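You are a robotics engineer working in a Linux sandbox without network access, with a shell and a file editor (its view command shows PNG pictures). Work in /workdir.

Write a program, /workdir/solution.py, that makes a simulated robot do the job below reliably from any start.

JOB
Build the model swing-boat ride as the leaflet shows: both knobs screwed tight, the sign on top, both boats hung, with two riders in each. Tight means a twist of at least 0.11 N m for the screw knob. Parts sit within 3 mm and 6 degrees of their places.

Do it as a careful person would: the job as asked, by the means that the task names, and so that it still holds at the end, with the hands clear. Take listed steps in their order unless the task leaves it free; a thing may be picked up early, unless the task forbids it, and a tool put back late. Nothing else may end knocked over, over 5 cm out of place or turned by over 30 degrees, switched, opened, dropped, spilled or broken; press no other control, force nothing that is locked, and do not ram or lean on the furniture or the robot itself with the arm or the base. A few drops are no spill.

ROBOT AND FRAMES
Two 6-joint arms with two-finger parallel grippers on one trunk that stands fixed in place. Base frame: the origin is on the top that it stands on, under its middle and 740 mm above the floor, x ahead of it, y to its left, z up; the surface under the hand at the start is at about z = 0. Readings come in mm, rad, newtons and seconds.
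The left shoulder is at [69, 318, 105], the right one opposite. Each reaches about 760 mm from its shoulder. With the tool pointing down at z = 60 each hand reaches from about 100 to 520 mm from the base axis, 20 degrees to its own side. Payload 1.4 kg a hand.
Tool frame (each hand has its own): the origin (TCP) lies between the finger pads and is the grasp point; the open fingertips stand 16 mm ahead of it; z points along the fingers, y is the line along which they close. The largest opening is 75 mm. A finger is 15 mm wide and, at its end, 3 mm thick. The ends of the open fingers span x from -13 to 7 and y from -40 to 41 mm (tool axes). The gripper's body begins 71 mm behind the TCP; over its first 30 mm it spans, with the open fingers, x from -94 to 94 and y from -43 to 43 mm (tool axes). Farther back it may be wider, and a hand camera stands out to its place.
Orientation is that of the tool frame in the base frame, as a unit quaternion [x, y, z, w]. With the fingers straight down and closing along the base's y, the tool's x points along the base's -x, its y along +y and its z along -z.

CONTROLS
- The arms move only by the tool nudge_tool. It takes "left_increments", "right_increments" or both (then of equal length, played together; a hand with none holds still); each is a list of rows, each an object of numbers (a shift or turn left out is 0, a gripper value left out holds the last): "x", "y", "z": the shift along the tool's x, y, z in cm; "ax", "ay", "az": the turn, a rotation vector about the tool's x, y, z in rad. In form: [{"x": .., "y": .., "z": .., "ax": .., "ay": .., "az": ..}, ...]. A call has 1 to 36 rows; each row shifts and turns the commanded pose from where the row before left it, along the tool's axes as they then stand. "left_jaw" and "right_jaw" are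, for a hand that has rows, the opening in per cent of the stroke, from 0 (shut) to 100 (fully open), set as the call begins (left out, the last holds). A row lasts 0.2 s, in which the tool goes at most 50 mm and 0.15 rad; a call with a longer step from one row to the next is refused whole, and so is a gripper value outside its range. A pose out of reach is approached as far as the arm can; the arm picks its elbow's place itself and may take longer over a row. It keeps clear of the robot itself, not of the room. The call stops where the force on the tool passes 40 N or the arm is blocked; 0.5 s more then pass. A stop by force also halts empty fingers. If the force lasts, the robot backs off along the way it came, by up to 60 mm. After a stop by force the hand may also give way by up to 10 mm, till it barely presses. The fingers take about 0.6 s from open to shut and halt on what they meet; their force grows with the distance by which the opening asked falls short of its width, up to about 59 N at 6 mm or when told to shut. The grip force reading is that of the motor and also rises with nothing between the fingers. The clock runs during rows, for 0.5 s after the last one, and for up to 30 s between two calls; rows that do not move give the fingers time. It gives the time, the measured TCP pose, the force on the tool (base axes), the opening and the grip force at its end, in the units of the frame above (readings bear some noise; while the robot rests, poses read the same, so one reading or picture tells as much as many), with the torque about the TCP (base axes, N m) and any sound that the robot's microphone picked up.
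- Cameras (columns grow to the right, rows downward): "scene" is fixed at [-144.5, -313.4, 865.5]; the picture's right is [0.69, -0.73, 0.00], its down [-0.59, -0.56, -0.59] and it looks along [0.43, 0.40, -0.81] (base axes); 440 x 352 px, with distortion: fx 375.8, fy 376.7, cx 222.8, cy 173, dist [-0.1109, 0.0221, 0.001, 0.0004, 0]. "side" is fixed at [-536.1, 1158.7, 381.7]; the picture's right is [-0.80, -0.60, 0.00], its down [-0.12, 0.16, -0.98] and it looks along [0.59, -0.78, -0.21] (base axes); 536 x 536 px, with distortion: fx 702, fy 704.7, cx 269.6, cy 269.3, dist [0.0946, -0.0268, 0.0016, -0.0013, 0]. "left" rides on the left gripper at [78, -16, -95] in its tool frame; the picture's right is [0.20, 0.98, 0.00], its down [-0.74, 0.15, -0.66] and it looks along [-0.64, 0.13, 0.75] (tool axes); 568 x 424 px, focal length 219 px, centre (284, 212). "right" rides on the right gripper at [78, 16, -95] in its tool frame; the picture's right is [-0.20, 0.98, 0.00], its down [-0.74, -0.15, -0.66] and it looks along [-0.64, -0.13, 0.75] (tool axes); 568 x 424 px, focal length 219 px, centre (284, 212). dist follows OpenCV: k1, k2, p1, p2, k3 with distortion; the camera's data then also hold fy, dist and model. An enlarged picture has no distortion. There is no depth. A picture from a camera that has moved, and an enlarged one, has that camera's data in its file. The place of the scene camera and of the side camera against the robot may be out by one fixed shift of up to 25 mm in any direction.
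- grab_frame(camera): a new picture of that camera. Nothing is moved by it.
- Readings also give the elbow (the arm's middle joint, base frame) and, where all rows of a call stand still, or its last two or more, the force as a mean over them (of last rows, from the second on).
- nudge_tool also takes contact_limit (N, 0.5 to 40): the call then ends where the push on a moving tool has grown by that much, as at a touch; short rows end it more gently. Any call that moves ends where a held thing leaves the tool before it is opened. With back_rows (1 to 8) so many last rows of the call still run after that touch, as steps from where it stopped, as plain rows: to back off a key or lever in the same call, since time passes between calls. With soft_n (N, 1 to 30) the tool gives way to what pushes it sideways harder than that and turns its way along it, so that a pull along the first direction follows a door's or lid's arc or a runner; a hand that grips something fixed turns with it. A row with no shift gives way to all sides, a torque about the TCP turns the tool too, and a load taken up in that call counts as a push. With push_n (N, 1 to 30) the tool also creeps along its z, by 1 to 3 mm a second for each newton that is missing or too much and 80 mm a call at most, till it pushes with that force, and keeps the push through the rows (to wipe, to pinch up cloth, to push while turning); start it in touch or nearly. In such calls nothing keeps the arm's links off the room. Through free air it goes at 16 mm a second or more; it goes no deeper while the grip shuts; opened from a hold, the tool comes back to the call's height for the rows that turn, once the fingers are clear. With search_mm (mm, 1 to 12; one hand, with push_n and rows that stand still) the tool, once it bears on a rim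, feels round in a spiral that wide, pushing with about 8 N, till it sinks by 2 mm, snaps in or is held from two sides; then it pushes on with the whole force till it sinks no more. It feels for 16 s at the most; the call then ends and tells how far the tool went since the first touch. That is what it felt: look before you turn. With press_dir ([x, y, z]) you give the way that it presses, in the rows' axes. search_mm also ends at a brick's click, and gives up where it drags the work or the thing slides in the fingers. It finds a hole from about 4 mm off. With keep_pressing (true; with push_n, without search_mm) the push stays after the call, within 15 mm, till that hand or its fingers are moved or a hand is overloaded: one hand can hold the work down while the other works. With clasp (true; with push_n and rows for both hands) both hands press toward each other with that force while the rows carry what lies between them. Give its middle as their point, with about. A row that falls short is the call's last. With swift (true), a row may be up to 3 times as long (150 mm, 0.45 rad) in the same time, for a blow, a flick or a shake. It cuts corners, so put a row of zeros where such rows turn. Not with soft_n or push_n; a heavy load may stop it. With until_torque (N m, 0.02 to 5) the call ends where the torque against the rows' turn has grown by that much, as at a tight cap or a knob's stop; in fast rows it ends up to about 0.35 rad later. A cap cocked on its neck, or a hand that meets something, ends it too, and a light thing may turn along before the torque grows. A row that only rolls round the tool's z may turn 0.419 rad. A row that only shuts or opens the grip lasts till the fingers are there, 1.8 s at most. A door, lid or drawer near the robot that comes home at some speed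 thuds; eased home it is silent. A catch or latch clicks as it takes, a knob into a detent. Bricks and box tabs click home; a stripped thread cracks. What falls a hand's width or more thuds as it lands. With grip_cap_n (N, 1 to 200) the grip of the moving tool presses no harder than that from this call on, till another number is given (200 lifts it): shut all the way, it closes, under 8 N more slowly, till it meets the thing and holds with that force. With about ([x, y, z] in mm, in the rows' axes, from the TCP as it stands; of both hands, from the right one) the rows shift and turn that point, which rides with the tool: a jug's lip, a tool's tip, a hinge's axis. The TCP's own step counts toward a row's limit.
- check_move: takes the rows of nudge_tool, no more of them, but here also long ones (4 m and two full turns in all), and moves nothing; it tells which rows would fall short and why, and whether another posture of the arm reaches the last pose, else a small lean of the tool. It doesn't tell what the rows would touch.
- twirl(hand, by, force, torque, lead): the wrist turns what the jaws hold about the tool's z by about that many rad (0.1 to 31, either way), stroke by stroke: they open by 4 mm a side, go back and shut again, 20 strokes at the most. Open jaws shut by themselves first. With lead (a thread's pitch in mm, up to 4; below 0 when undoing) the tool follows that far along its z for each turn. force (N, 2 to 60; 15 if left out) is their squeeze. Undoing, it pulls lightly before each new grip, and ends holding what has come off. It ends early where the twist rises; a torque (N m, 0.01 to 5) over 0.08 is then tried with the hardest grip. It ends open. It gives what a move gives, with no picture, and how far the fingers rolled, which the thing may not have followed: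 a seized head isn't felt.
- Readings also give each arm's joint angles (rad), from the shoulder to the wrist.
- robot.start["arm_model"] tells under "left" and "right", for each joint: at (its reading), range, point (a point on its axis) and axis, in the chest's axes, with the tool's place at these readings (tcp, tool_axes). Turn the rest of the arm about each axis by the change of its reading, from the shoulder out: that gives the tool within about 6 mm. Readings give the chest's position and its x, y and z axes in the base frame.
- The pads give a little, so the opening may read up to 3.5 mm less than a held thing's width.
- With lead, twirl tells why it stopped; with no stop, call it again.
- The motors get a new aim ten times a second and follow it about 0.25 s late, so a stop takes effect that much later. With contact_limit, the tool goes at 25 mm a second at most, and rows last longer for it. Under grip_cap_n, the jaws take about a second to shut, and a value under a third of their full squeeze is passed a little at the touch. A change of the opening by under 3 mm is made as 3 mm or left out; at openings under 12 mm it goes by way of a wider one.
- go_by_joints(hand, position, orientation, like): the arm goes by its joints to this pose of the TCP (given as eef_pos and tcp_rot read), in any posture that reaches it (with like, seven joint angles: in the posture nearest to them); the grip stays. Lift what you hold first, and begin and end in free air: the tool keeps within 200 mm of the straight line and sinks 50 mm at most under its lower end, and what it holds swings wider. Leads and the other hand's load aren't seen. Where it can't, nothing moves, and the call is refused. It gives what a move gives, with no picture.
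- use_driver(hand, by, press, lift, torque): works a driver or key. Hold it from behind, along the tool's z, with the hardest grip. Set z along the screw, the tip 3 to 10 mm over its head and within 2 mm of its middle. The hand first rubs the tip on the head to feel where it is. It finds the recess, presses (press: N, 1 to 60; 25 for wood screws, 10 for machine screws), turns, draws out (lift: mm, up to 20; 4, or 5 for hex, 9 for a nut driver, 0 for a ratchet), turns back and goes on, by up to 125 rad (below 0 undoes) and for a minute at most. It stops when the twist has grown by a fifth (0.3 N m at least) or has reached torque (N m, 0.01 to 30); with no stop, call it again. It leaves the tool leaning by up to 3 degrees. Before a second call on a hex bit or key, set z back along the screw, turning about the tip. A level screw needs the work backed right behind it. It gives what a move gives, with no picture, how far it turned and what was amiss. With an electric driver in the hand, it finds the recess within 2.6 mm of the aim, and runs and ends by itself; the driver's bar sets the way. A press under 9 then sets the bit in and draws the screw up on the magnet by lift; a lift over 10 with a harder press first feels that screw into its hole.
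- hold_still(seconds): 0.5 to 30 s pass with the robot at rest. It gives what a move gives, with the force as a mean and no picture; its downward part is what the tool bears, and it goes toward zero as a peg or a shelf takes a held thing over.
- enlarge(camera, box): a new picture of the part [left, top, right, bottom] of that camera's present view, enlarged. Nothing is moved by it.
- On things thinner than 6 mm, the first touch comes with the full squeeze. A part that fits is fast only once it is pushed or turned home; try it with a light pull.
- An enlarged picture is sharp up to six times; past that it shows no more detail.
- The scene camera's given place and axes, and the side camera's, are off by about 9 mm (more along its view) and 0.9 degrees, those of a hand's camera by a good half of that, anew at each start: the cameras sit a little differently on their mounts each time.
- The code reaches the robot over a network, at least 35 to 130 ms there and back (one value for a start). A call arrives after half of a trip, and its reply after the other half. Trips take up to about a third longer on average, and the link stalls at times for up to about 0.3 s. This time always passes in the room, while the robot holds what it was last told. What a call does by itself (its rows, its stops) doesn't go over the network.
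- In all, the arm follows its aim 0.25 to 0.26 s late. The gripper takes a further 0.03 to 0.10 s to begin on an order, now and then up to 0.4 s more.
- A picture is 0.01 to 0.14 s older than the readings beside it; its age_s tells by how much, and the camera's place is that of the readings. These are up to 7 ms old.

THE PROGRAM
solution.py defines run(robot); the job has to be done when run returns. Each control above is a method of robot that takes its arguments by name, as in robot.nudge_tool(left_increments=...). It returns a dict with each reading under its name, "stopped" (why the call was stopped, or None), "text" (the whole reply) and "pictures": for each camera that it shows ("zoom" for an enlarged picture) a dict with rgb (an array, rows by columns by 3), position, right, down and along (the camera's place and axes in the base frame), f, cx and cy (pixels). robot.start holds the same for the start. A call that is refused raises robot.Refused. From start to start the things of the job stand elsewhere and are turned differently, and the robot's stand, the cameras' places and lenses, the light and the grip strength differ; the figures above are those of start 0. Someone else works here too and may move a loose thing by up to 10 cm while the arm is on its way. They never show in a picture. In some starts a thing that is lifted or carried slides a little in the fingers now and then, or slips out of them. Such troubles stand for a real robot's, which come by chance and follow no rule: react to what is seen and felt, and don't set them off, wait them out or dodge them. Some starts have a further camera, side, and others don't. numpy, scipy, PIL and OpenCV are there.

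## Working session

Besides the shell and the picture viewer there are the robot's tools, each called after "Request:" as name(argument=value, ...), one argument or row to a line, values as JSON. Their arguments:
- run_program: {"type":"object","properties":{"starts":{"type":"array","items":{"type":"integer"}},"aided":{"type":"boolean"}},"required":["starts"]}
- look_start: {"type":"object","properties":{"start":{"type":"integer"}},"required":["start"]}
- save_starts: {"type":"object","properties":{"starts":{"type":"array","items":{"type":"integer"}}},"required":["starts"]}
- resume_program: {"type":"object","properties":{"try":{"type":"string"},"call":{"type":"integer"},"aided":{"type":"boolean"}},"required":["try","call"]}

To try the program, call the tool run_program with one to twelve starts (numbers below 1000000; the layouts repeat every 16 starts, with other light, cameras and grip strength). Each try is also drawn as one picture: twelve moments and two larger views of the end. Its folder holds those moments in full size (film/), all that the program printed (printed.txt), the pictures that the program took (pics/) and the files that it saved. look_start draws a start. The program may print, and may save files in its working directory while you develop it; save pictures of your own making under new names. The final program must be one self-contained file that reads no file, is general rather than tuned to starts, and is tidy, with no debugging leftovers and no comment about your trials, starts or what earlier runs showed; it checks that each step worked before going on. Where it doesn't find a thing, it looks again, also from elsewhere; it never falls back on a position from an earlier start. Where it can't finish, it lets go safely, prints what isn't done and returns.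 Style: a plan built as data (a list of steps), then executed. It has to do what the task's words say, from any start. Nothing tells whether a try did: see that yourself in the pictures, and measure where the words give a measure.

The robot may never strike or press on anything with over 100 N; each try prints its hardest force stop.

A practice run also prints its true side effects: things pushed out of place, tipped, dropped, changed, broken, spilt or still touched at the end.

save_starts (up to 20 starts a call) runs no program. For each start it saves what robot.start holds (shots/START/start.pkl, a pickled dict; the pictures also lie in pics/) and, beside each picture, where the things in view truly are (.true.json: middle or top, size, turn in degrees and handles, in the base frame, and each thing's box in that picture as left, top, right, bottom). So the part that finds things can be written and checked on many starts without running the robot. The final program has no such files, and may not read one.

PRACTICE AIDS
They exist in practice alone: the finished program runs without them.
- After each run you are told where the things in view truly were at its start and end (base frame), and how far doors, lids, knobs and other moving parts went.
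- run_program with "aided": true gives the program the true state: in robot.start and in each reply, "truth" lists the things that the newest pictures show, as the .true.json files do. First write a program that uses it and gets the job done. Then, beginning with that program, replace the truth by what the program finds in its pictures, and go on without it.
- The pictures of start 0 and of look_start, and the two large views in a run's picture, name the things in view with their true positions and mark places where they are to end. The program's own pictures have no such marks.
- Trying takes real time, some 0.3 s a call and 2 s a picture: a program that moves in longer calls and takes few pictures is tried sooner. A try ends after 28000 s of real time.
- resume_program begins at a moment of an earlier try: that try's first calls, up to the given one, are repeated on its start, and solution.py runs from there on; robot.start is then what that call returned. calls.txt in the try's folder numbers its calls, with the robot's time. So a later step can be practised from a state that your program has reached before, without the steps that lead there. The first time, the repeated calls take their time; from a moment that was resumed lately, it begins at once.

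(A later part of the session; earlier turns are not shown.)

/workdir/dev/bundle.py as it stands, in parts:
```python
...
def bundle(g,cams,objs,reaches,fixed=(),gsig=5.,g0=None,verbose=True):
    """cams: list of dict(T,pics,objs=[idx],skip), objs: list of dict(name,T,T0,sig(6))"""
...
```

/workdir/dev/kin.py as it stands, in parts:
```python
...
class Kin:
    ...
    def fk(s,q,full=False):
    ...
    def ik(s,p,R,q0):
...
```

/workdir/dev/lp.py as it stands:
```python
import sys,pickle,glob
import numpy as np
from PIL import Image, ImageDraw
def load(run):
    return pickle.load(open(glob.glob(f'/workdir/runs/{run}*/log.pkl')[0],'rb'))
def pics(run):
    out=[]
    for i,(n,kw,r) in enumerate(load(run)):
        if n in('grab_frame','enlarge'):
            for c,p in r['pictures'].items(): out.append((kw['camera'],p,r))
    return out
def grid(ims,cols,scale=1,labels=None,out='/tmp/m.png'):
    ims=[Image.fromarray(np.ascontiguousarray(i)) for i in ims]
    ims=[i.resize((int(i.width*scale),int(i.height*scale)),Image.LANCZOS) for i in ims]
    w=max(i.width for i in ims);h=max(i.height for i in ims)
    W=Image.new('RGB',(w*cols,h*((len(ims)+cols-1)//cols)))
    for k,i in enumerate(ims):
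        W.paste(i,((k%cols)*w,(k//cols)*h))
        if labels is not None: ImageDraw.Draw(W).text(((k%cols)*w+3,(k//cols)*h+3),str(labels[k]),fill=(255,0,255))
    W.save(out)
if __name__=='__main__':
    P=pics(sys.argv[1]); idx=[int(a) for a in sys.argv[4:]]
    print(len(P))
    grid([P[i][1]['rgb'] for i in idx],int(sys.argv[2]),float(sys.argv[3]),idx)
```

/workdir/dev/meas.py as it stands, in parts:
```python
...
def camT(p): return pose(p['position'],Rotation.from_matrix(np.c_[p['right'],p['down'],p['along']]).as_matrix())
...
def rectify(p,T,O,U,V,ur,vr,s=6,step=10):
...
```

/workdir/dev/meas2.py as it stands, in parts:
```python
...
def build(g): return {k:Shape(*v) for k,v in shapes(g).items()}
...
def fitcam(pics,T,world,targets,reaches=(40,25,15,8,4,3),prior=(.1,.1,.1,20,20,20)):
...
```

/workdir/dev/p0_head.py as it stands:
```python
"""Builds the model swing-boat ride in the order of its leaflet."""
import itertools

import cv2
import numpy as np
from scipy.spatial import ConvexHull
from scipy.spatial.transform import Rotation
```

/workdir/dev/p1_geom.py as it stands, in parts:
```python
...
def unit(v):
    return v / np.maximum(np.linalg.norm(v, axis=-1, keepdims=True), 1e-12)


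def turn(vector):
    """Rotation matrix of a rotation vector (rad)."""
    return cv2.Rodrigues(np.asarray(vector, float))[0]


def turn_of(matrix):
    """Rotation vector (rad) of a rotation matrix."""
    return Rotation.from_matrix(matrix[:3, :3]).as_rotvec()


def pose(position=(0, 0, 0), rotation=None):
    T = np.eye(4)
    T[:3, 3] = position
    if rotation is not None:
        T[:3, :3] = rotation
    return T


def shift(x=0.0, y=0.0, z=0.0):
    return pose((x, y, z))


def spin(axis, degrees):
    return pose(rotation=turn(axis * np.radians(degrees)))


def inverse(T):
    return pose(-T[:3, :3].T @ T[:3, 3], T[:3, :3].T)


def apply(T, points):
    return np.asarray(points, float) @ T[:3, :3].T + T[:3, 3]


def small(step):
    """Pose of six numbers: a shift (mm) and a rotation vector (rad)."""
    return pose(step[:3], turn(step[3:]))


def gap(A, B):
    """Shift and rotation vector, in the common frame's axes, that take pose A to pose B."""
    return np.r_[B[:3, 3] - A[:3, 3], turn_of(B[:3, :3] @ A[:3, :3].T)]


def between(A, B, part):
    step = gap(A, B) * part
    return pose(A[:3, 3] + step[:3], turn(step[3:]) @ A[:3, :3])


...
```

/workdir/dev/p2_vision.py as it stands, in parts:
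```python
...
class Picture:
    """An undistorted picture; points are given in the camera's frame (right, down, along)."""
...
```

```bash
cd /workdir/dev; cat > k2.py <<'EOF'
exec(open('/workdir/dev/meas.py').read())
import pickle
from kin import Kin
D=pickle.load(open('/tmp/k1.pkl','rb'));log=lp.load('004');K=Kin(log[0][2]['arm_model']['left'])
print(K.pt,K.ax,K.tcp)
def feats(q):
    p,R,A,P=K.fk(q,True)
    cm=[None,(P[1]+P[2])/2,(P[2]+P[3])/2,(P[3]+P[4])/2,P[5],P[5]+R[:,2]*50];ms=[0,1.4,1.0,.45,.4,.7]
    tau=np.array([sum(A[j]@np.cross(cm[k]-P[j],[0,0,-9.81e-3*ms[k]]) for k in range(max(j,1),6)) for j in range(6)])
    return A,P,tau
F=[feats(d[2]) for d in D]
def res(x,mode):
    out=[]
    for (Tn,T,q,Tr,f,t),(A,P,tau) in zip(D,F):
        fr=np.array([A[j]@(np.cross(Tr[:3,3]-P[j],f)/1000+t) for j in range(6)])
        dq=x[6:12]+(mode>0)*x[12:18]*tau+(mode>1)*x[18:24]*np.tanh(fr/.3)
        M=np.eye(4)
        for j in range(6): r=turn(A[j]*dq[j]);M=M@pose(P[j]-r@P[j],r)
        e=gap(M@Tn@small(x[:6]),T);out.append(np.r_[e[:3],np.degrees(e[3:])*3])
    return np.array(out)
for mode in (0,1,2):
    r=least_squares(lambda x:np.r_[res(x,mode).ravel(),x[:3]*.05,x[3:6]*20,x[6:12]*5,x[12:]*10],np.zeros(24))
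    x=r.x;E=res(x,mode);print(mode,'he',x[:3],np.degrees(x[3:6]),'\n off',np.degrees(x[6:12]),'comp deg/Nm',np.degrees(x[12:18]),'bl',np.degrees(x[18:]),'rms',E.std(0)/[1,1,1,3,3,3])
    if mode==1: print((E/[1,1,1,3,3,3])[:17])
print(np.array([f[2] for f in F])[:16])
EOF
python3 k2.py
```

```text
[[ 60.  300.   64.1]
 [ 80.  299.8 105. ]
 [ 80.  299.8 105. ]
 [192.  298.9 344.1]
 [444.  296.8 354.1]
 [483.  296.5 279.8]
 [443.2 296.3 244.8]] [[ 0.    0.   -1.  ]
 [ 0.01  1.    0.  ]
 [ 0.    0.    0.  ]
 [ 0.01  1.    0.  ]
 [ 0.01  1.    0.  ]
 [ 1.   -0.01 -0.01]
 [ 0.01  0.01  1.  ]] [398.3 294.6 114.2]
0 he [4.42 1.93 4.77] [-0.26 -0.29  0.63] 
 off [-1.13  2.46 -1.01  1.68 -0.7   1.24] comp deg/Nm [0. 0. 0. 0. 0. 0.] bl [0. 0. 0. 0. 0. 0.] rms [0.48 1.35 1.88 0.17 0.15 0.15]
1 he [ 4.68 -0.34  7.48] [-0.12 -0.24  0.64] 
 off [ -1.08   2.47 -12.27   2.57  -0.69   1.27] comp deg/Nm [ 0.    0.    1.98 -0.73 -1.12  0.  ] bl [0. 0. 0. 0. 0. 0.] rms [0.56 1.15 1.15 0.19 0.13 0.15]
[[ 0.48 -0.04  0.89  0.07 -0.1   0.04]
 [ 0.13  0.22  0.44  0.1   0.09  0.05]
 [ 1.42  1.47 -1.8  -0.36 -0.29  0.01]
 [-0.67  2.3  -4.8  -0.38  0.08 -0.25]
 [-1.1   0.66 -1.35 -0.7  -0.04 -0.57]
 [-0.57  1.68  2.27 -0.2  -0.27  0.09]
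 [-1.2   3.17  2.25  0.09 -0.21  0.17]
 [-0.37  0.54 -0.59  0.05 -0.15 -0.04]
 [-1.06  3.05 -1.72  0.    0.06  0.21]
 [-0.19 -0.48  0.24  0.2   0.04 -0.28]
 [-0.19 -1.48 -0.62 -0.03  0.3  -0.35]
 [-0.26 -1.91 -1.85 -0.1   0.27 -0.27]
 [ 0.21 -0.01  0.16  0.2   0.01  0.11]
 [ 0.31  2.24  0.14 -0.58 -0.21 -0.17]
 [ 1.2  -1.44  0.21 -0.06 -0.14 -0.14]
 [ 0.58 -0.16  0.47  0.   -0.08  0.03]
 [ 0.43 -0.31  0.21  0.03 -0.11  0.02]]
2 he [ 4.6  -0.84  7.91] [-0.12 -0.26  0.64] 
 off [ -1.07   2.43 -13.29   2.75  -0.68   1.26] comp deg/Nm [ 0.    0.01  2.14 -0.78 -0.75  0.  ] bl [ 0.21 -0.06 -0.07  0.07  0.07 -0.16] rms [0.52 1.05 1.12 0.18 0.13 0.11]
[[ 0.    5.55  5.19  0.15 -0.   -0.  ]
 [ 0.    5.56  5.1   0.06 -0.    0.  ]
 [ 0.    2.34  5.62  0.61 -0.03 -0.  ]
 [ 0.    0.78  5.53  0.9  -0.08 -0.  ]
 [ 0.    1.15  5.82  1.24 -0.07 -0.  ]
 [ 0.    3.71  5.82  0.95  0.03 -0.  ]
 [ 0.    5.77  5.43  0.38  0.   -0.  ]
 [ 0.    5.33  5.13  0.08 -0.    0.  ]
 [ 0.    4.52  5.12  0.07 -0.    0.  ]
 [ 0.    5.45  5.14  0.09 -0.   -0.  ]
 [ 0.    5.    5.14  0.08 -0.   -0.  ]
 [ 0.    4.16  5.15  0.1   0.    0.  ]
 [ 0.    5.43  5.15  0.1   0.    0.  ]
 [ 0.    3.71  5.5   0.46 -0.24 -0.  ]
 [ 0.    3.05  5.68  0.65  0.19 -0.  ]
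 [ 0.    5.53  5.15  0.1   0.01  0.  ]]
```

```bash
cd /workdir/dev; cat > k3.py <<'EOF'
exec(open('/workdir/dev/meas.py').read())
from kin import Kin
def series(run,h):
    log=lp.load(run);K=Kin(log[0][2]['arm_model'][h]);r=log[0][2]
    rd=lambda r:pose(r[h+'_eef_pos'],Rotation.from_quat(r[h+'_tcp_rot']).as_matrix())
    C=rd(r);out=[]
    for n,kw,r in log:
        if n=='nudge_tool' and h+'_increments' in kw:
            for row in kw[h+'_increments']:
                C=C@small(np.array([10*row.get(k,0) for k in 'xyz']+[row.get(k,0) for k in('ax','ay','az')]))
            q=np.array(r[h+'_joint angles']);p,R,A,P=K.fk(q,True)
            tau=np.array([A[j]@(np.cross(p-P[j],r[h+'_contact_force'])/1000+r[h+'_torque']) for j in range(6)])
            out.append((C,rd(r),q,tau))
    return K,out
if __name__=='__main__':
    K,S=series('004','left')
    def dq(x): return np.array([(K.ik((small(x)@C)[:3,3],(small(x)@C)[:3,:3],q)[0]-q)[K.idx] for C,T,q,t in S])
    tau=np.array([s[3] for s in S])
    d0=dq(np.zeros(6));Jx=[(dq(np.eye(6)[i]*[1,1,1,.002,.002,.002])-d0) for i in range(6)]
    r=least_squares(lambda x:((d0+sum(x[i]*Jx[i] for i in range(6)))-tau*x[6:12]).ravel(),np.zeros(12))
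    x=r.x;d=d0+sum(x[i]*Jx[i] for i in range(6));print('kp',1/x[6:],'resid deg',np.degrees((d-tau*x[6:]).std(0)))
    q=np.array([s[2][K.idx] for s in S])
    for i in range(len(S)): print(i,'dq',np.degrees(q[i]-q[i-1]),'lag',np.degrees(d[i]),'tau',tau[i])
EOF
python3 k3.py
```

```text
kp [ -66.56   79.36 -171.8   238.54  129.37  -37.46] resid deg [0.21 0.4  0.31 0.34 0.39 0.37]
0 dq [-4.41 -2.41 -0.57 -6.7   0.69 -4.07] lag [ 0.05 -0.61  0.69 -0.84  0.1   0.36] tau [-0.23 -0.67 -2.07 -1.23  0.12 -0.05]
1 dq [4.01 1.32 0.69 4.98 0.34 4.47] lag [ 0.2   0.2   0.99  0.25 -0.07  0.39] tau [-0.18 -0.17 -0.37 -0.24  0.16 -0.13]
2 dq [ 0.29  0.69 11.63 -9.4   0.17  0.11] lag [ 0.13  0.37  0.98 -0.65 -0.38  0.25] tau [-0.24 -0.79 -0.91  0.11  0.1  -0.09]
3 dq [  3.21 -26.07  10.77  -3.9    2.52   2.92] lag [-0.05 -0.53  0.54 -0.6   0.04 -0.07] tau [-0.17 -0.57 -2.55 -1.65  0.07  0.  ]
4 dq [  3.72 -11.34  -3.78   4.18   4.07   2.06] lag [-0.76 -0.13 -0.68  0.15 -0.73 -0.39] tau [ 0.21  0.2  -0.28 -0.53 -0.2   0.13]
5 dq [ -2.35   0.63  -1.89 -13.69   0.69  -2.98] lag [-0.38  0.35 -0.56 -0.62 -0.58 -0.43] tau [ 0.17  0.9   2.33  1.38 -0.22  0.1 ]
6 dq [  2.12  19.19 -10.31   4.01 -10.49 -13.87] lag [ 0.41  0.54 -0.74  0.86 -0.7  -0.38] tau [-0.41  1.09  2.66  1.48  0.27  0.08]
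7 dq [ 12.2   16.79  -6.13  10.6    2.92 -19.65] lag [ 0.02  0.84 -0.87  0.68  0.13 -0.64] tau [-0.2   0.47  1.92  1.33 -0.1   0.18]
8 dq [ -9.91  -0.97   1.83   9.57   0.17 -20.05] lag [-0.54 -0.48  0.36  0.36  0.21 -0.67] tau [ 0.15  0.09  0.25  0.04 -0.33  0.15]
9 dq [  1.6   -5.44   5.39   0.34   0.23 -27.04] lag [-0.24 -0.67  0.52 -0.07 -0.21 -1.06] tau [-0.03 -0.13 -1.37 -1.06  0.12 -0.15]
10 dq [-10.6    6.25  -6.3   -0.63  -0.11  77.01] lag [-0.33  0.46 -0.38 -0.2  -0.63  0.44] tau [ 0.14  0.22  0.84  0.51 -0.   -0.1 ]
11 dq [-7.96 -3.04  3.38 -0.11 -0.17 53.63] lag [-0.27 -0.52  0.64 -0.27 -0.83  0.39] tau [ 0.2  -0.54 -2.79 -1.84 -0.39  0.24]
12 dq [-1.6  -5.79  5.1   0.23 -0.11 28.48] lag [-0.2  -0.51  0.7  -0.09 -0.86  0.39] tau [-0.06 -0.68 -2.71 -1.67 -0.26  0.29]
13 dq [  9.05   8.59  -8.19  -0.52  -0.23 -79.98] lag [ 0.24  0.7  -0.53  0.22 -0.62 -0.3 ] tau [-0.2  -0.06  0.12  0.16  0.15  0.05]
14 dq [ 11.92 -14.21  12.72 -11.4   20.34  47.61] lag [ 0.24 -0.4   0.37 -0.52  0.14  0.51] tau [-0.06 -0.3  -1.16 -0.61  0.1  -0.02]
15 dq [-19.88  -5.9    4.87  -5.79 -35.92 -93.33] lag [-0.12  0.57 -0.34  0.1  -0.83 -0.24] tau [ 0.31  0.01 -0.29 -0.22 -0.18  0.09]
16 dq [  8.08  20.8  -18.39  17.3   14.78  44.  ] lag [ 0.21  1.04 -0.97  0.54  0.35  0.63] tau [ 0.22  0.49  1.79  0.95 -0.11 -0.1 ]
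17 dq [-0.11  0.34 -0.57  0.11  0.   -0.06] lag [ 0.28  1.13 -0.86  0.45  0.35  0.65] tau [ 0.06  0.9   2.91  1.57 -0.06 -0.02]
18 dq [ 0.11  0.69 -0.52  0.29  0.11  0.4 ] lag [ 0.12  0.87 -0.81  0.19  0.23  0.2 ] tau [ 0.06  0.5   1.85  1.09 -0.07 -0.07]
19 dq [ 0.    0.57 -0.8   0.    0.    0.  ] lag [ 0.08  0.74 -0.48  0.23  0.23  0.16] tau [ 0.02  0.33  1.71  1.11 -0.05 -0.05]
20 dq [-0.11  0.    0.    0.11  0.    0.  ] lag [ 0.23  0.3  -0.01  0.08  0.23  0.2 ] tau [ 0.06  0.05  0.34  0.26 -0.07 -0.05]
21 dq [ 0.   -0.06  0.    0.06  0.    0.  ] lag [ 0.27 -0.08  0.46 -0.01  0.23  0.24] tau [-0.1  -0.34 -1.01 -0.57  0.01 -0.01]
22 dq [0.11 0.   0.23 0.   0.   0.  ] lag [ 0.2  -0.51  0.69 -0.04  0.23  0.29] tau [ 0.07 -0.29 -1.12 -0.74 -0.14  0.03]
23 dq [-0.11 -0.34  0.4   0.    0.    0.  ] lag [ 0.36 -0.6   0.75 -0.06  0.23  0.33] tau [-0.16 -0.42 -1.84 -1.22 -0.02  0.05]
24 dq [-0.06 -0.06  0.17  0.    0.    0.  ] lag [ 0.01 -0.59  0.62 -0.06  0.23 -0.07] tau [-0.05 -0.44 -1.76 -1.13 -0.09  0.01]
25 dq [-0.23 -0.11  0.23  0.    0.   -0.11] lag [-0.15 -0.51  0.43 -0.06  0.23 -0.36] tau [ 0.16 -0.51 -1.55 -0.89 -0.23  0.15]
26 dq [-0.4  -0.11  0.06  0.    0.   -0.23] lag [-0.15 -0.43  0.41 -0.05  0.23 -0.53] tau [ 0.21 -0.26 -1.6  -1.14 -0.33  0.16]
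27 dq [0.34 0.   0.   0.   0.   0.  ] lag [-0.1  -0.4   0.36 -0.04  0.23 -0.12] tau [-0.08 -0.28 -1.17 -0.8  -0.08  0.04]
28 dq [0.06 0.   0.   0.   0.   0.11] lag [ 0.25 -0.36  0.34 -0.06  0.23  0.16] tau [-0.21 -0.08 -1.04 -0.84  0.07 -0.13]
29 dq [0.29 0.   0.   0.   0.   0.11] lag [ 0.36 -0.32  0.29 -0.06  0.23  0.44] tau [-0.36  0.19  0.01 -0.23  0.21 -0.1 ]
30 dq [0.4  0.   0.   0.11 0.   0.4 ] lag [ 0.36 -0.27  0.24 -0.18  0.23  0.44] tau [-0.14 -0.   -0.43 -0.39  0.03 -0.09]
31 dq [0.23 0.   0.   0.   0.   0.06] lag [ 0.13 -0.23 -0.25  0.28  0.23  0.38] tau [-0.16  0.15 -0.26 -0.42  0.09 -0.07]
32 dq [-0.11  0.   -0.06  0.4   0.    0.  ] lag [ 0.24 -0.19 -0.7   0.34  0.23  0.39] tau [-0.35  0.51  0.72  0.02  0.26 -0.13]
33 dq [ 0.11  0.   -0.8   0.69  0.    0.  ] lag [ 0.13 -0.15 -0.4   0.11  0.23  0.39] tau [-0.09  0.52  1.14  0.41  0.02 -0.06]
34 dq [-0.11  0.    0.   -0.17  0.    0.  ] lag [ 0.24 -0.19  0.11 -0.18  0.23  0.39] tau [-0.01  0.27  0.49  0.13 -0.05 -0.04]
35 dq [0.11 0.   0.   0.   0.   0.  ] lag [ 0.13 -0.23  0.61 -0.64  0.23  0.38] tau [-0.15 -0.47 -1.43 -0.78 -0.01 -0.06]
36 dq [ 0.    0.    0.29 -0.29  0.    0.  ] lag [ 0.13 -0.27  0.82 -0.81  0.23  0.38] tau [-0.35 -0.5  -2.11 -1.29  0.16 -0.12]
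37 dq [ 0.    0.    0.57 -0.4   0.    0.  ] lag [ 0.13 -0.31  0.74 -0.87  0.23  0.38] tau [-0.19 -0.38 -1.32 -0.72  0.1  -0.08]
```

```bash
cd /workdir/dev; cat > g1.py <<'EOF'
exec(open('/workdir/dev/bundle.py').read())
g,cams,objs=pickle.load(open('/tmp/b1.pkl','rb'));S=build(g)
W=[(S[o['name']],o['T']) for o in objs][:14]
P=lp.pics('005');log=lp.load('005');rs=[];last=None
for n,kw,r in log:
    if 'left_eef_pos' in r: last=r
    if n in('grab_frame','enlarge'): rs.append(last)
cr=[c for c in cams if c['cam']=='right'][1];cl=cams[0]
Tr=camT(P[26][1])@inverse(cr['Tn'])@cr['T']
Tr,m,n=fitcam([Picture(P[26][1])],Tr,W,range(14),(20,15,10,8,6,4,3));print(m,n)
Tr,m,n=fitcam([Picture(P[k][1]) for k in(26,27,28,31)],Tr,W,range(14),(6,4,3));print(m,n)
Tl=camT(P[30][1])@inverse(cl['Tn'])@cl['T']
Tl,m,n=fitcam([Picture(P[30][1])],Tl,W,range(14),(20,15,10,8,6,4,3));print(m,n)
rd=lambda r,h:pose(r[h+'_eef_pos'],Rotation.from_quat(r[h+'_tcp_rot']).as_matrix())
HE=inverse(rd(rs[30],'left'))@camT(P[30][1]);print(HE)
tool=Tl@inverse(HE);print(gap(rd(rs[30],'left'),tool))
tool2=tool@inverse(rd(rs[30],'left'))@rd(rs[31],'left')
a=rectify(P[28][1],inverse(tool)@Tr,(0,0,0),X,Z,(-90,100),(-175,30),4)
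b=rectify(P[29][1],inverse(tool)@Tr,(0,0,0),X,Z,(-80,40),(-85,30),7)
c=rectify(P[31][1],inverse(tool2)@Tr,(-10,0,0),Y,Z,(-90,90),(-175,30),4)
d=rectify(P[32][1],inverse(tool2)@Tr,(-10,0,0),Y,Z,(-60,60),(-85,30),7)
print((inverse(tool)@Tr)[:3,3],(inverse(tool2)@Tr)[:3,3])
lp.grid([a,b,c,d],2)
EOF
python3 g1.py
```

```text
0.15665074923578876 397
0.20072967413933746 1949
0.07811125585840527 725
[[  0.2   -0.74  -0.64  77.44]
 [  0.98   0.15   0.13 -16.2 ]
 [ -0.    -0.66   0.75 -95.03]
 [  0.     0.     0.     1.  ]]
[ 3.76  7.85 -5.8   0.    0.05  0.03]
[  57.51 -368.09 -104.52] [-367.66  -65.4  -104.96]
```

View /tmp/m.png

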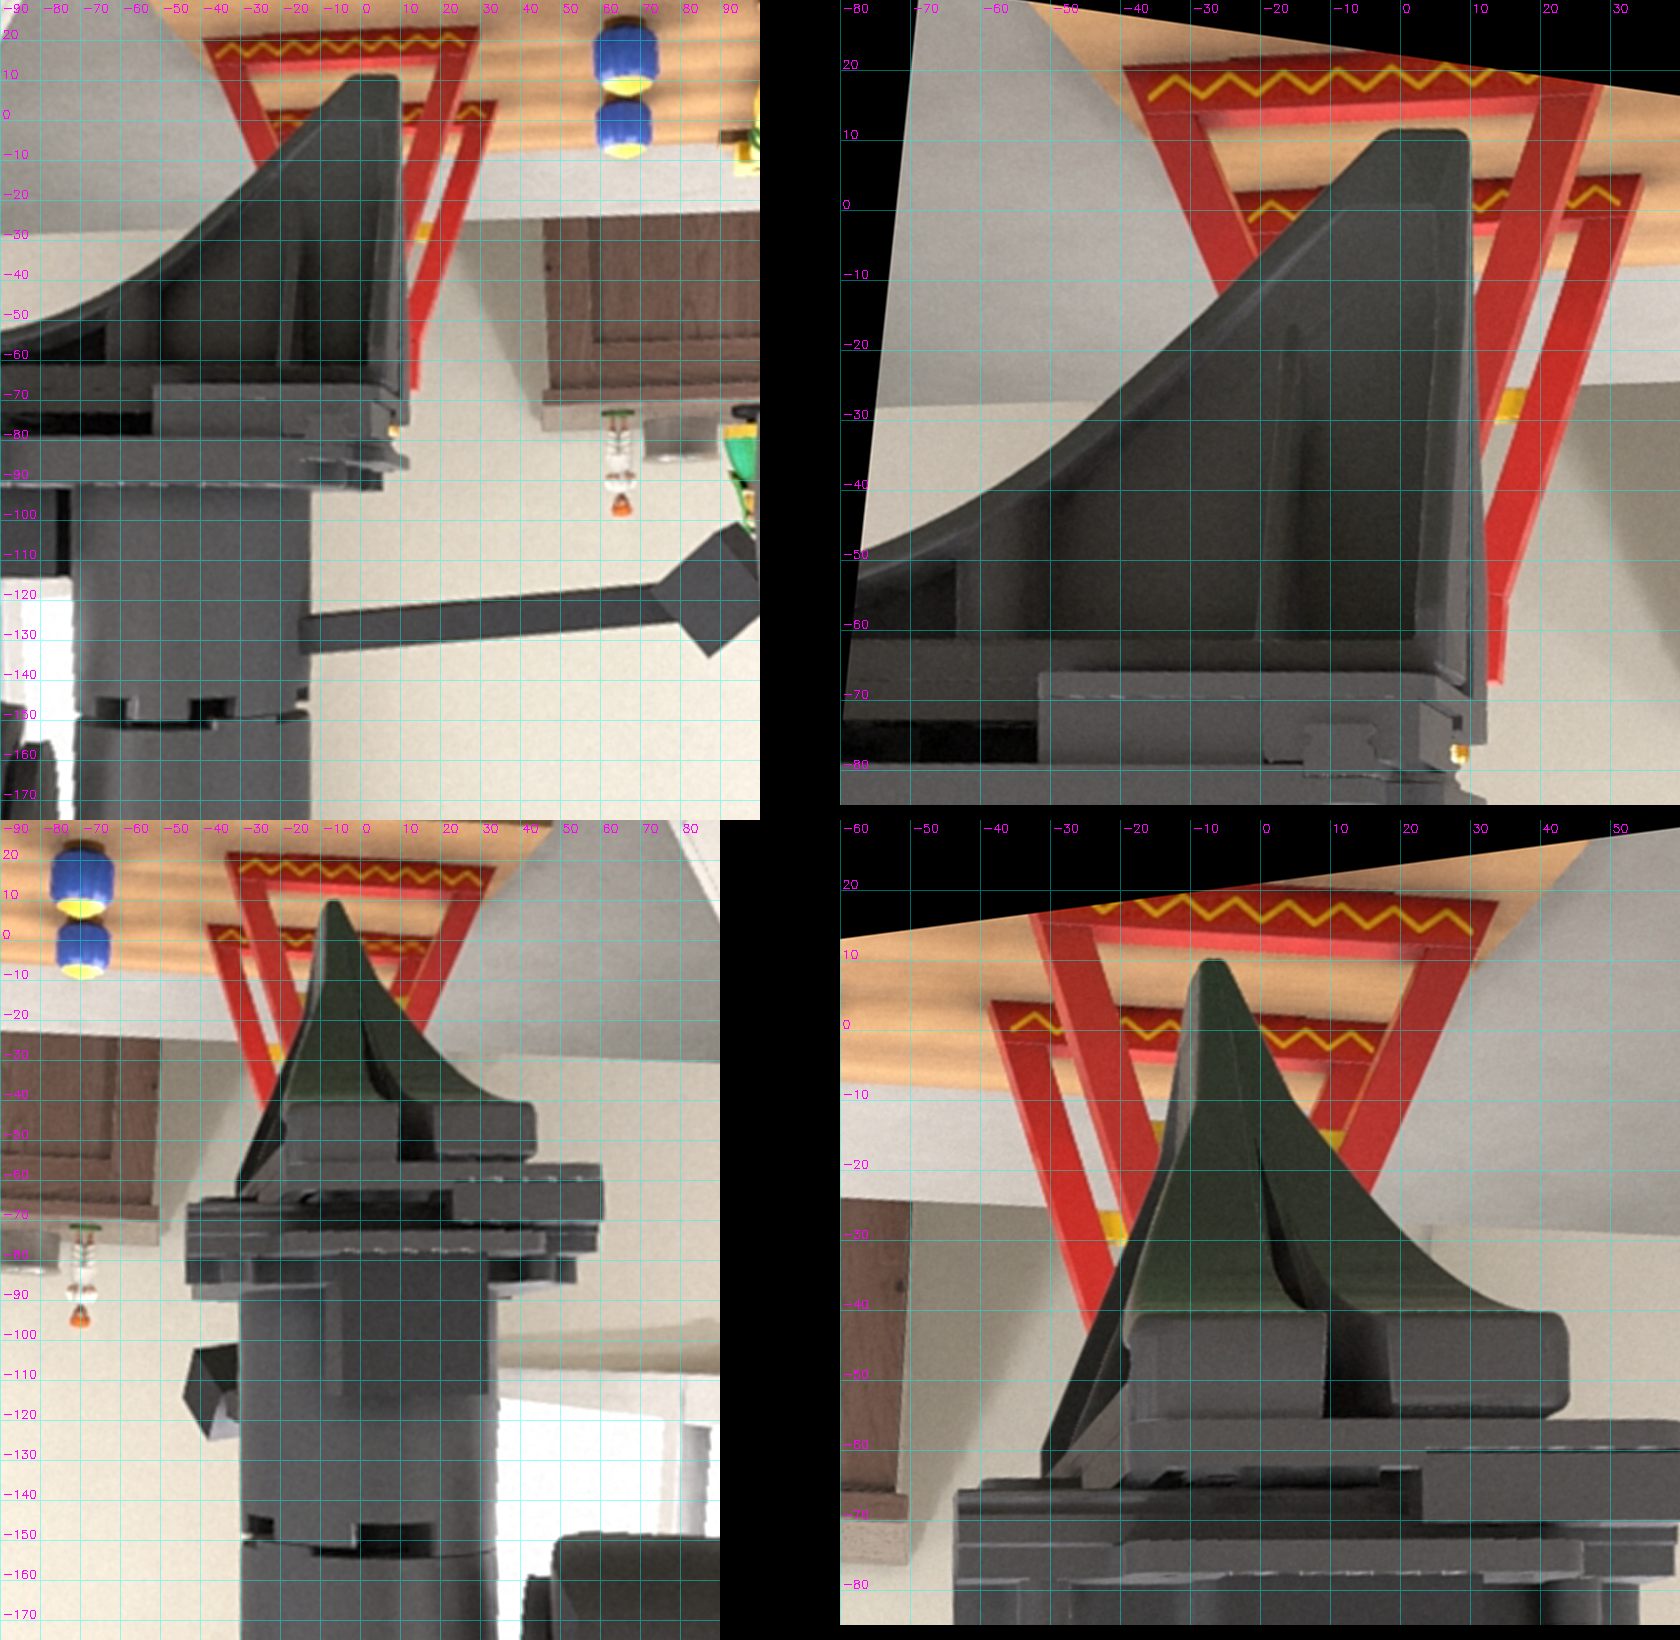

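```bash
cd /workdir/dev; cat > p3_kin.py <<'EOF'


# ---------------------------------------------------------------- the arms' kinematics

JOINTS = [0, 1, 3, 4, 5, 6]
DOWN = np.diag([-1.0, 1.0, -1.0, 1.0])


def tool_pose(position, azimuth, tilt):
    """Fingers closing level, leaning from straight down toward the azimuth by the tilt (degrees)."""
    return pose(position) @ spin(Z, azimuth) @ spin(Y, -tilt) @ DOWN


def wrap(angle):
    return (angle + np.pi) % (2 * np.pi) - np.pi


class Kinematics:
    """One arm as its motors read it: a turning base, three parallel hinges and a two-joint wrist."""

    def __init__(self, model, chest):
        self.at = np.array(model["at"])[JOINTS]
        self.low, self.high = np.array(model["range"])[JOINTS].T
        self.points = np.array(model["point"])[JOINTS] + chest
        self.axes = unit(np.array(model["axis"])[JOINTS])
        self.tool = pose(np.add(model["tcp"], chest), Rotation.from_matrix(np.transpose(model["tool_axes"])).as_matrix())
        self.crosses = np.cross(self.axes[:, None], -np.eye(3))
        along = np.linalg.lstsq(np.c_[self.axes[4], -self.axes[5]], self.points[5] - self.points[4], rcond=None)[0]
        wrist = self.points[4] + along[0] * self.axes[4]
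        self.wrist = apply(inverse(self.tool), wrist)
        self.roll_axis, self.bend_axis = self.axes[5] @ self.tool[:3, :3], self.axes[4] @ self.tool[:3, :3]
        out = np.cross(self.axes[1], Z)
        self.azimuth = np.arctan2(out[1], out[0])
        flat = lambda v: v @ out + 1j * v[..., 2]
        chain = flat(np.vstack([self.points[1:4], wrist]) - self.points[0])
        self.shoulder, self.links = chain[0], np.diff(chain)
        self.bend_way = np.sign(np.cross(self.axes[4], self.axes[5]) @ self.axes[1])
        self.roll_way = flat(self.axes[5])
        self.bend = np.arcsin(self.axes[5] @ self.axes[1])
        self.bend_flat = flat(self.axes[4])

    def forward(self, q):
        """The tool's pose, and each joint's axis and point."""
        angle = (q - self.at)[:, None, None]
        turns = np.eye(3) + np.sin(angle) * self.crosses + (1 - np.cos(angle)) * self.crosses @ self.crosses
        R, t, axes, points = np.eye(3), np.zeros(3), np.zeros((6, 3)), np.zeros((6, 3))
        for j in range(6):
            axes[j], points[j] = R @ self.axes[j], R @ self.points[j] + t
            R = R @ turns[j]
            t = points[j] - R @ self.points[j]
        return pose(t, R) @ self.tool, axes, points

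    def jacobian(self, q, point=None):
        """Shift of a point riding on the tool, and the tool's turn, for each joint's turn."""
        T, axes, points = self.forward(q)
        return np.vstack([np.cross(axes, (T[:3, 3] if point is None else point) - points).T, axes.T])

    def solve(self, T):
        """Joint angles for a tool pose, elbow up; None where the arm is too short."""
        wrist = apply(T, self.wrist) - self.points[0]
        azimuth = np.arctan2(wrist[1], wrist[0])
        out = np.array([np.cos(azimuth), np.sin(azimuth), 0])
        side, roll_axis = np.cross(Z, out), T[:3, :3] @ self.roll_axis
        pitch = (roll_axis @ out + 1j * roll_axis[2]) / self.roll_way
        pitch /= abs(pitch) + 1e-12
        span = wrist @ out + 1j * wrist[2] - pitch * self.links[2] - self.shoulder
        upper, fore = abs(self.links[:2])
        cosine = (abs(span) ** 2 + upper ** 2 - fore ** 2) / (2 * abs(span) * upper)
        if abs(cosine) > 1:
            return None
        elbow = upper * span / abs(span) * np.exp(1j * np.arccos(cosine))
        hinges = np.diff(np.r_[0, -np.angle([elbow / self.links[0], (span - elbow) / self.links[1], pitch])])
        bend_axis = (pitch * self.bend_flat).real * out + (pitch * self.bend_flat).imag * Z
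        carried = T[:3, :3] @ self.bend_axis
        change = np.r_[(azimuth - self.azimuth) * self.axes[0, 2], hinges,
                       (np.arcsin(np.clip(roll_axis @ side, -1, 1)) - self.bend) * self.bend_way,
                       np.arctan2(np.cross(bend_axis, carried) @ roll_axis, bend_axis @ carried)]
        middle = (self.low + self.high) / 2
        return middle + wrap(self.at + change - middle)

    def room(self, q):
        """How far (rad) the joints are from their ends."""
        return -1.0 if q is None else float(np.minimum(q - self.low, self.high - q).min())
EOF
python3 - <<'EOF'
exec(open('/workdir/dev/meas.py').read());exec(open('/workdir/dev/p3_kin.py').read())
import pickle,time
for s in (0,1,15):
  d=pickle.load(open(f'../shots/{s}/start.pkl','rb'))
  for h in('left','right'):
    K=Kinematics(d['arm_model'][h],d['chest position']);rng=np.random.default_rng(0);E=[]
    t=time.time()
    for i in range(300):
        q=rng.uniform([-1,-.5,.4,-1.5,.3,-2],[1,1.2,2.4,1.5,2.8,2]);T=K.forward(q)[0];q2=K.solve(T)
        E.append(np.abs(q2-q).max() if q2 is not None else 9)
    print(s,h,np.percentile(E,[50,80,90,100])*1000,(time.time()-t)/300,K.wrist,K.roll_axis,np.abs(K.links),K.shoulder,K.forward(np.array(d[h+'_joint angles'])[JOINTS])[0][:3,3]-d[h+'_eef_pos'])
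EOF
```

```text
0 left [   0.14    0.29    0.56 9000.  ] 0.00014999945958455403 [ -43.99   -0.08 -166.34] [-0.  0. -1.] [264.04 252.28  73.99] (19.952922332756987+40.900000000000006j) [-0.22  0.24  0.64]
0 right [   0.16    0.26    0.48 9000.  ] 0.00014749765396118164 [ -44.03   -0.07 -166.31] [ 0. -0.  1.] [264.01 252.23  73.97] (20.000997475351678+40.900000000000006j) [ 0.25 -0.1   0.17]
1 left [   0.3     0.69    1.1  9000.  ] 0.00014462471008300782 [ -43.95   -0.02 -166.22] [-0. -0. -1.] [264.03 252.21  74.02] (20.00097107841595+40.900000000000006j) [ 0.2  -0.09  0.15]
1 right [   0.19    0.44    0.7  9000.  ] 0.00014487981796264647 [ -44.     -0.06 -166.27] [0. 0. 1.] [264.05 252.28  74.  ] (20.000996375498968+40.900000000000006j) [ 0.5  -0.3   0.29]
15 left [   0.23    0.48    0.82 9000.  ] 0.0001409777005513509 [ -44.07    0.05 -166.3 ] [ 0. -0. -1.] [264.05 252.21  74.03] (20.00097747773894+40.900000000000006j) [ 0.14 -0.08  0.04]
15 right [   0.07    0.15    0.22 9000.  ] 0.0001394518216451009 [ -44.01    0.02 -166.23] [0. 0. 1.] [264.07 252.22  74.03] (20.00099837522862+40.900000000000006j) [0.47 0.44 0.12]
```

```bash
cd /workdir/dev; cat > xj.py <<'EOF'

import pickle
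np.set_printoptions(precision=2,suppress=True,linewidth=200)
class XJ:
    def __init__(s,robot):
        s.r=robot;s.last=robot.start;s.log=[('start',None,robot.start)];s.K={h:Kinematics(robot.start['arm_model'][h],robot.start['chest position']) for h in('left','right')};s.cmd={};s.rec=[]
    def call(s,name,**kw):
        r=getattr(s.r,name)(**kw)
        if 'left_eef_pos' in r: s.last=r
        s.log.append((name,kw,r))
        if r.get('stopped'): print('STOPPED',r['stopped'])
        for k in r:
            if 'reach' in k or 'sound' in k: print(k,r[k])
        return r
    def T(s,h): return pose(s.last[h+'_eef_pos'],Rotation.from_quat(s.last[h+'_tcp_rot']).as_matrix())
    def q(s,h): return s.K[h].solve(s.T(h))
    def sync(s,h,T):
        r=s.call('go_by_joints',hand=h,position=T[:3,3].tolist(),orientation=Rotation.from_matrix(T[:3,:3]).as_quat().tolist());s.cmd[h]=T;return r
    def rows(s,h,Ts,tag=None,**kw):
        rows=[]
        for T in Ts:
            E=inverse(s.cmd[h])@T;rows.append(dict(zip(('x','y','z','ax','ay','az'),np.r_[E[:3,3]/10,turn_of(E)].tolist())));s.cmd[h]=T
        for i in range(0,len(rows),36): r=s.call('nudge_tool',**{h+'_increments':rows[i:i+36]},**kw)
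        s.rec.append((tag,h,s.K[h].solve(s.cmd[h]),s.q(h),np.array(r[h+'_joint angles'])[JOINTS],s.T(h),r[h+'_contact_force'],r[h+'_torque']))
        return r
    def goq(s,h,q,n=None,tag=None,**kw):
        q0=s.K[h].solve(s.cmd[h]);n=n or int(np.abs(q-q0).max()/.05)+1
        return s.rows(h,[s.K[h].forward(q0+(q-q0)*(i+1)/n)[0] for i in range(n)],tag,**kw)
    def go(s,h,T,n=None,tag=None,**kw):
        T0=s.cmd[h];g=gap(T0,T);n=n or int(max(np.linalg.norm(g[:3])/30,np.linalg.norm(g[3:])/.1))+1
        return s.rows(h,[between(T0,T,(i+1)/n) for i in range(n)],tag,**kw)
    def pic(s,c): return s.call('grab_frame',camera=c)['pictures'][c]
    def zoom(s,c,box): return s.call('enlarge',camera=c,box=[int(b) for b in box])['pictures']['zoom']
    def save(s): pickle.dump(s.log,open('log.pkl','wb'));pickle.dump(s.rec,open('rec.pkl','wb'))
EOF
cat > e3.py <<'EOF'
def run(robot):
    x=XJ(robot);h='left';K=x.K[h]
    T0=tool_pose((300,250,170),0,25)
    print(x.sync(h,T0)['text'][:700]); print(gap(T0,x.T(h)))
    q0=K.solve(T0)
    for j in range(6):
        q=q0.copy()
        for d in [.1]*16+[-.1]*32+[.1]*16:
            q[j]+=np.radians(d);x.goq(h,q,1,('step',j))
    rng=np.random.default_rng(0)
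    for n in (1,3,8):
      for i in range(6):
        x.goq(h,q0+rng.normal(0,.05,6));x.go(h,shift(0,0,15)@T0,tag=('pre',n));x.go(h,T0,n,tag=('rep',n));x.go(h,T0,1,tag=('still',n))
    for amp in (1.,1.5):
      for i in range(6):
        x.goq(h,q0+rng.normal(0,.05,6));x.goq(h,q0)
        x.rows(h,[K.forward(q0+np.radians([.5,1,1,1,.7,.7])*amp*a)[0] for a in (1,-.9,.8,-.7,.6,-.5,.4,-.3,.2,0)],('dither',amp))
    x.save()
EOF
cat p0_head.py p1_geom.py p3_kin.py xj.py e3.py > ../solution.py
```

```text
(no output)
```

Request:
run_program(
  starts=[1],
  aided=true,
)

```text
start 1: the program ran to its end; ended at 458 s after 493 calls; force stops 0; side effects: none; picture: runs/006_start1/film.png
truly, at the start (base frame, mm): ride base middle [274.0, 270.0, 11.0], turned -81.0 degrees; a-frame middle [329.0, 589.0, 91.0], turned -87.0 degrees; a-frame middle [334.0, 490.0, 91.0], turned -87.0 degrees; cross beam middle [146.0, 550.0, 34.0], turned -87.0 degrees; swing boat middle [350.0, 55.0, 88.0], turned -90.0 degrees; swing boat middle [350.0, -45.0, 88.0], turned -90.0 degrees; rider doll middle [180.0, 70.0, 39.0], turned -90.0 degrees; rider doll middle [180.0, 15.0, 39.0], turned -90.0 degrees; rider doll middle [180.0, -40.0, 39.0], turned -90.0 degrees; rider doll middle [180.0, -95.0, 39.0], turned -90.0 degrees; ride sign middle [245.0, -15.0, 33.0], turned -90.0 degrees; screw knob middle [214.0, 584.0, 34.0], turned -87.0 degrees; screw knob middle [219.0, 484.0, 34.0], turned -87.0 degrees; swing-boat ride leaflet middle [545.0, 254.0, 133.0], turned -91.0 degrees; frame board middle [256.0, 556.0, 14.0], turned -87.0 degrees; boat board middle [280.0, -15.0, 10.0], turned -90.0 degrees
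truly, at the end (base frame, mm): ride base middle [274.0, 270.0, 11.0], turned -81.0 degrees; a-frame middle [329.0, 589.0, 91.0], turned -87.0 degrees; a-frame middle [334.0, 490.0, 91.0], turned -87.0 degrees; cross beam middle [146.0, 550.0, 34.0], turned -87.0 degrees; swing boat middle [350.0, 55.0, 88.0], turned -90.0 degrees; swing boat middle [350.0, -45.0, 88.0], turned -90.0 degrees; rider doll middle [180.0, 15.0, 39.0], turned -90.0 degrees; rider doll middle [180.0, -40.0, 39.0], turned -90.0 degrees; rider doll middle [180.0, -95.0, 39.0], turned -90.0 degrees; ride sign middle [245.0, -15.0, 33.0], turned -90.0 degrees; screw knob middle [214.0, 584.0, 34.0], turned -87.0 degrees; screw knob middle [219.0, 484.0, 34.0], turned -87.0 degrees; swing-boat ride leaflet middle [545.0, 254.0, 133.0], turned -91.0 degrees; boat board middle [280.0, -15.0, 10.0], turned -90.0 degrees; frame board middle [256.0, 556.0, 14.0], turned -87.0 degrees
time: 1.3
left_eef_pos: [300.0, 249.5, 169.8]
left_tcp_rot: [0.001, 0.978, -0.003, 0.209]
left_contact_force: [5.6, -0.6, 5.9]
left_torque: [0.02, 0.15, -0.03]
left_gripper_width: 75.1
left_finger_force: 0.2
left_joint angles: [0.229, -0.304, 0.0, 1.913, 1.119, 1.656, 0.209]
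left_elbow: [2.9, 313.0, 357.1]
right_eef_pos: [398.9, -293.8, 121.1]
right_tcp_rot: [0.001, 1.0, 0.006, -0.011]
right_contact_force: [0.7, -0.9, 0.9]
right_torque: [0.0, -0.01, -0.01]
right_gripper_width: 75.1
right_finger_force: 0.0
right_joint angles: [0.01, 0.456, 0.0, 1.281, 1.424, 1.559, 0.012]
right_elbow: [196.2, -299.1, 342.0]
chest position: [0.2, -0.1, 105.1]
chest axes: [[1.0, 0.0001, 0.0], [-0.0001, 1.0, 0.0
[ 0.   -0.5  -0.2  -0.01  0.02 -0.  ]
```

```bash
cd /workdir/dev; python3 - <<'EOF'
import pickle,glob,numpy as np
np.set_printoptions(precision=2,suppress=True,linewidth=250)
R=pickle.load(open(glob.glob('../runs/006*/rec.pkl')[0],'rb'))
for j in range(6):
    S=[r for r in R if r[0]==('step',j)]
    print(j,'lag',(np.degrees([r[2][j]-r[3][j] for r in S])*100).round().astype(int))
for tag in [('rep',1),('rep',3),('rep',8),('still',8),('dither',1.),('dither',1.5)]:
    S=[r for r in R if r[0]==tag];print(tag,'pos',np.array([r[5][:3,3] for r in S]).mean(0),'sd',np.array([r[5][:3,3] for r in S]).std(0),'lag',np.degrees([r[2]-r[3] for r in S]).mean(0),np.degrees([r[2]-r[3] for r in S]).std(0))
EOF
```

```text
0 lag [ 24  36  46  15  17  16  21  31  41  51  11  13  11  24  15  17   7  -4 -12 -15 -16 -23 -26 -26 -35 -28 -26 -35 -22 -36 -39 -35 -32 -39 -26 -25 -32 -42 -19 -14 -24  -4 -23 -33 -49 -59 -69 -45 -24 -14 -16  -6   1   6   1  11  31  33  34  16  24  18
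  -4   8]
1 lag [-20  -6   6  13  24  34  44  38  33  27  38  48  58  30  42  51  41  32  22  13   3  -7 -16 -28  -9 -19 -29 -25 -30 -40 -49 -59 -66 -74 -42 -53 -54 -64 -76 -90 -97 -59 -57 -67 -77 -77 -97 -61 -53 -41 -37 -17 -19  -9   1   7  17  27  39  49  40  49
  60  66]
2 lag [ 11  17  27  26  22  31  26  33  41  47  57  41  51  52  57  33  25  15   0  -3 -15 -25 -32 -27 -46 -52 -59 -69 -56 -61 -65 -72 -64 -65 -76 -54 -57 -56 -39 -47 -52 -57 -65 -44 -39 -45 -55 -59 -49 -37 -27 -13  -5   6  16  25  32  41  51  21  31  23
  26  18]
3 lag [ -4   3  15  12  22  29  39   4  14  22  32  13  19  30  40  49  39  30  20  18  10   0 -12 -20 -30 -16 -23 -36 -43 -52 -54 -64 -86 -83 -90 -42 -52 -59 -69 -61 -62 -44 -32 -39 -49 -59 -33 -43 -33 -25 -15 -13   4  18  28  38  47  21  21  31  20  42
  39  49]
4 lag [ 13  21  15  30  40  53  49  58  71  42  41  55  56  17  14  35  25  10   0 -11  -8 -18 -29 -24 -34 -44 -40 -49 -62 -73 -82 -74 -72 -83 -93 -64 -74 -86 -68 -77 -87 -47 -57 -67 -50 -55 -65 -65 -49 -36 -26 -16  -8   2  16  26  21  39  49  59  30  40
  50  60]
5 lag [  1  18  28  24  34  44  48  58  68  18  28  27  37  47  13  28  18   8  -2  15   5  -3 -24 -35 -31 -34 -44 -54 -64 -82 -14 -17 -27 -37 -47 -54 -64 -18 -28 -30 -27 -37 -29 -41 -51 -61 -71 -20  -5  10  18  26  28  26  36  46  56  31  31  41  51  61
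  71  28]
('rep', 1) pos [300.92 248.6  171.28] sd [0.63 0.88 0.46] lag [ 0.03 -0.58  0.76 -0.47  0.4  -0.13] [0.18 0.26 0.17 0.16 0.32 0.34]
('rep', 3) pos [300.93 250.27 170.63] sd [0.86 0.94 0.45] lag [ 0.04 -0.74  0.77 -0.61 -0.15 -0.16] [0.21 0.27 0.19 0.16 0.26 0.3 ]
('rep', 8) pos [300.15 249.52 171.38] sd [0.67 1.3  1.11] lag [ 0.03 -0.49  0.75 -0.67  0.14 -0.18] [0.12 0.32 0.22 0.09 0.45 0.22]
('still', 8) pos [300.08 249.52 171.35] sd [0.68 1.3  1.11] lag [ 0.02 -0.47  0.73 -0.66  0.14 -0.19] [0.13 0.32 0.22 0.09 0.45 0.22]
('dither', 1.0) pos [299.42 249.8  169.52] sd [0.98 0.64 0.23] lag [-0.09 -0.04 -0.04 -0.1  -0.03 -0.07] [0.12 0.19 0.1  0.14 0.1  0.09]
('dither', 1.5) pos [299.08 249.4  169.07] sd [0.41 0.48 0.59] lag [-0.23 -0.02 -0.15 -0.08 -0.13 -0.24] [0.13 0.07 0.11 0.1  0.06 0.1 ]
```

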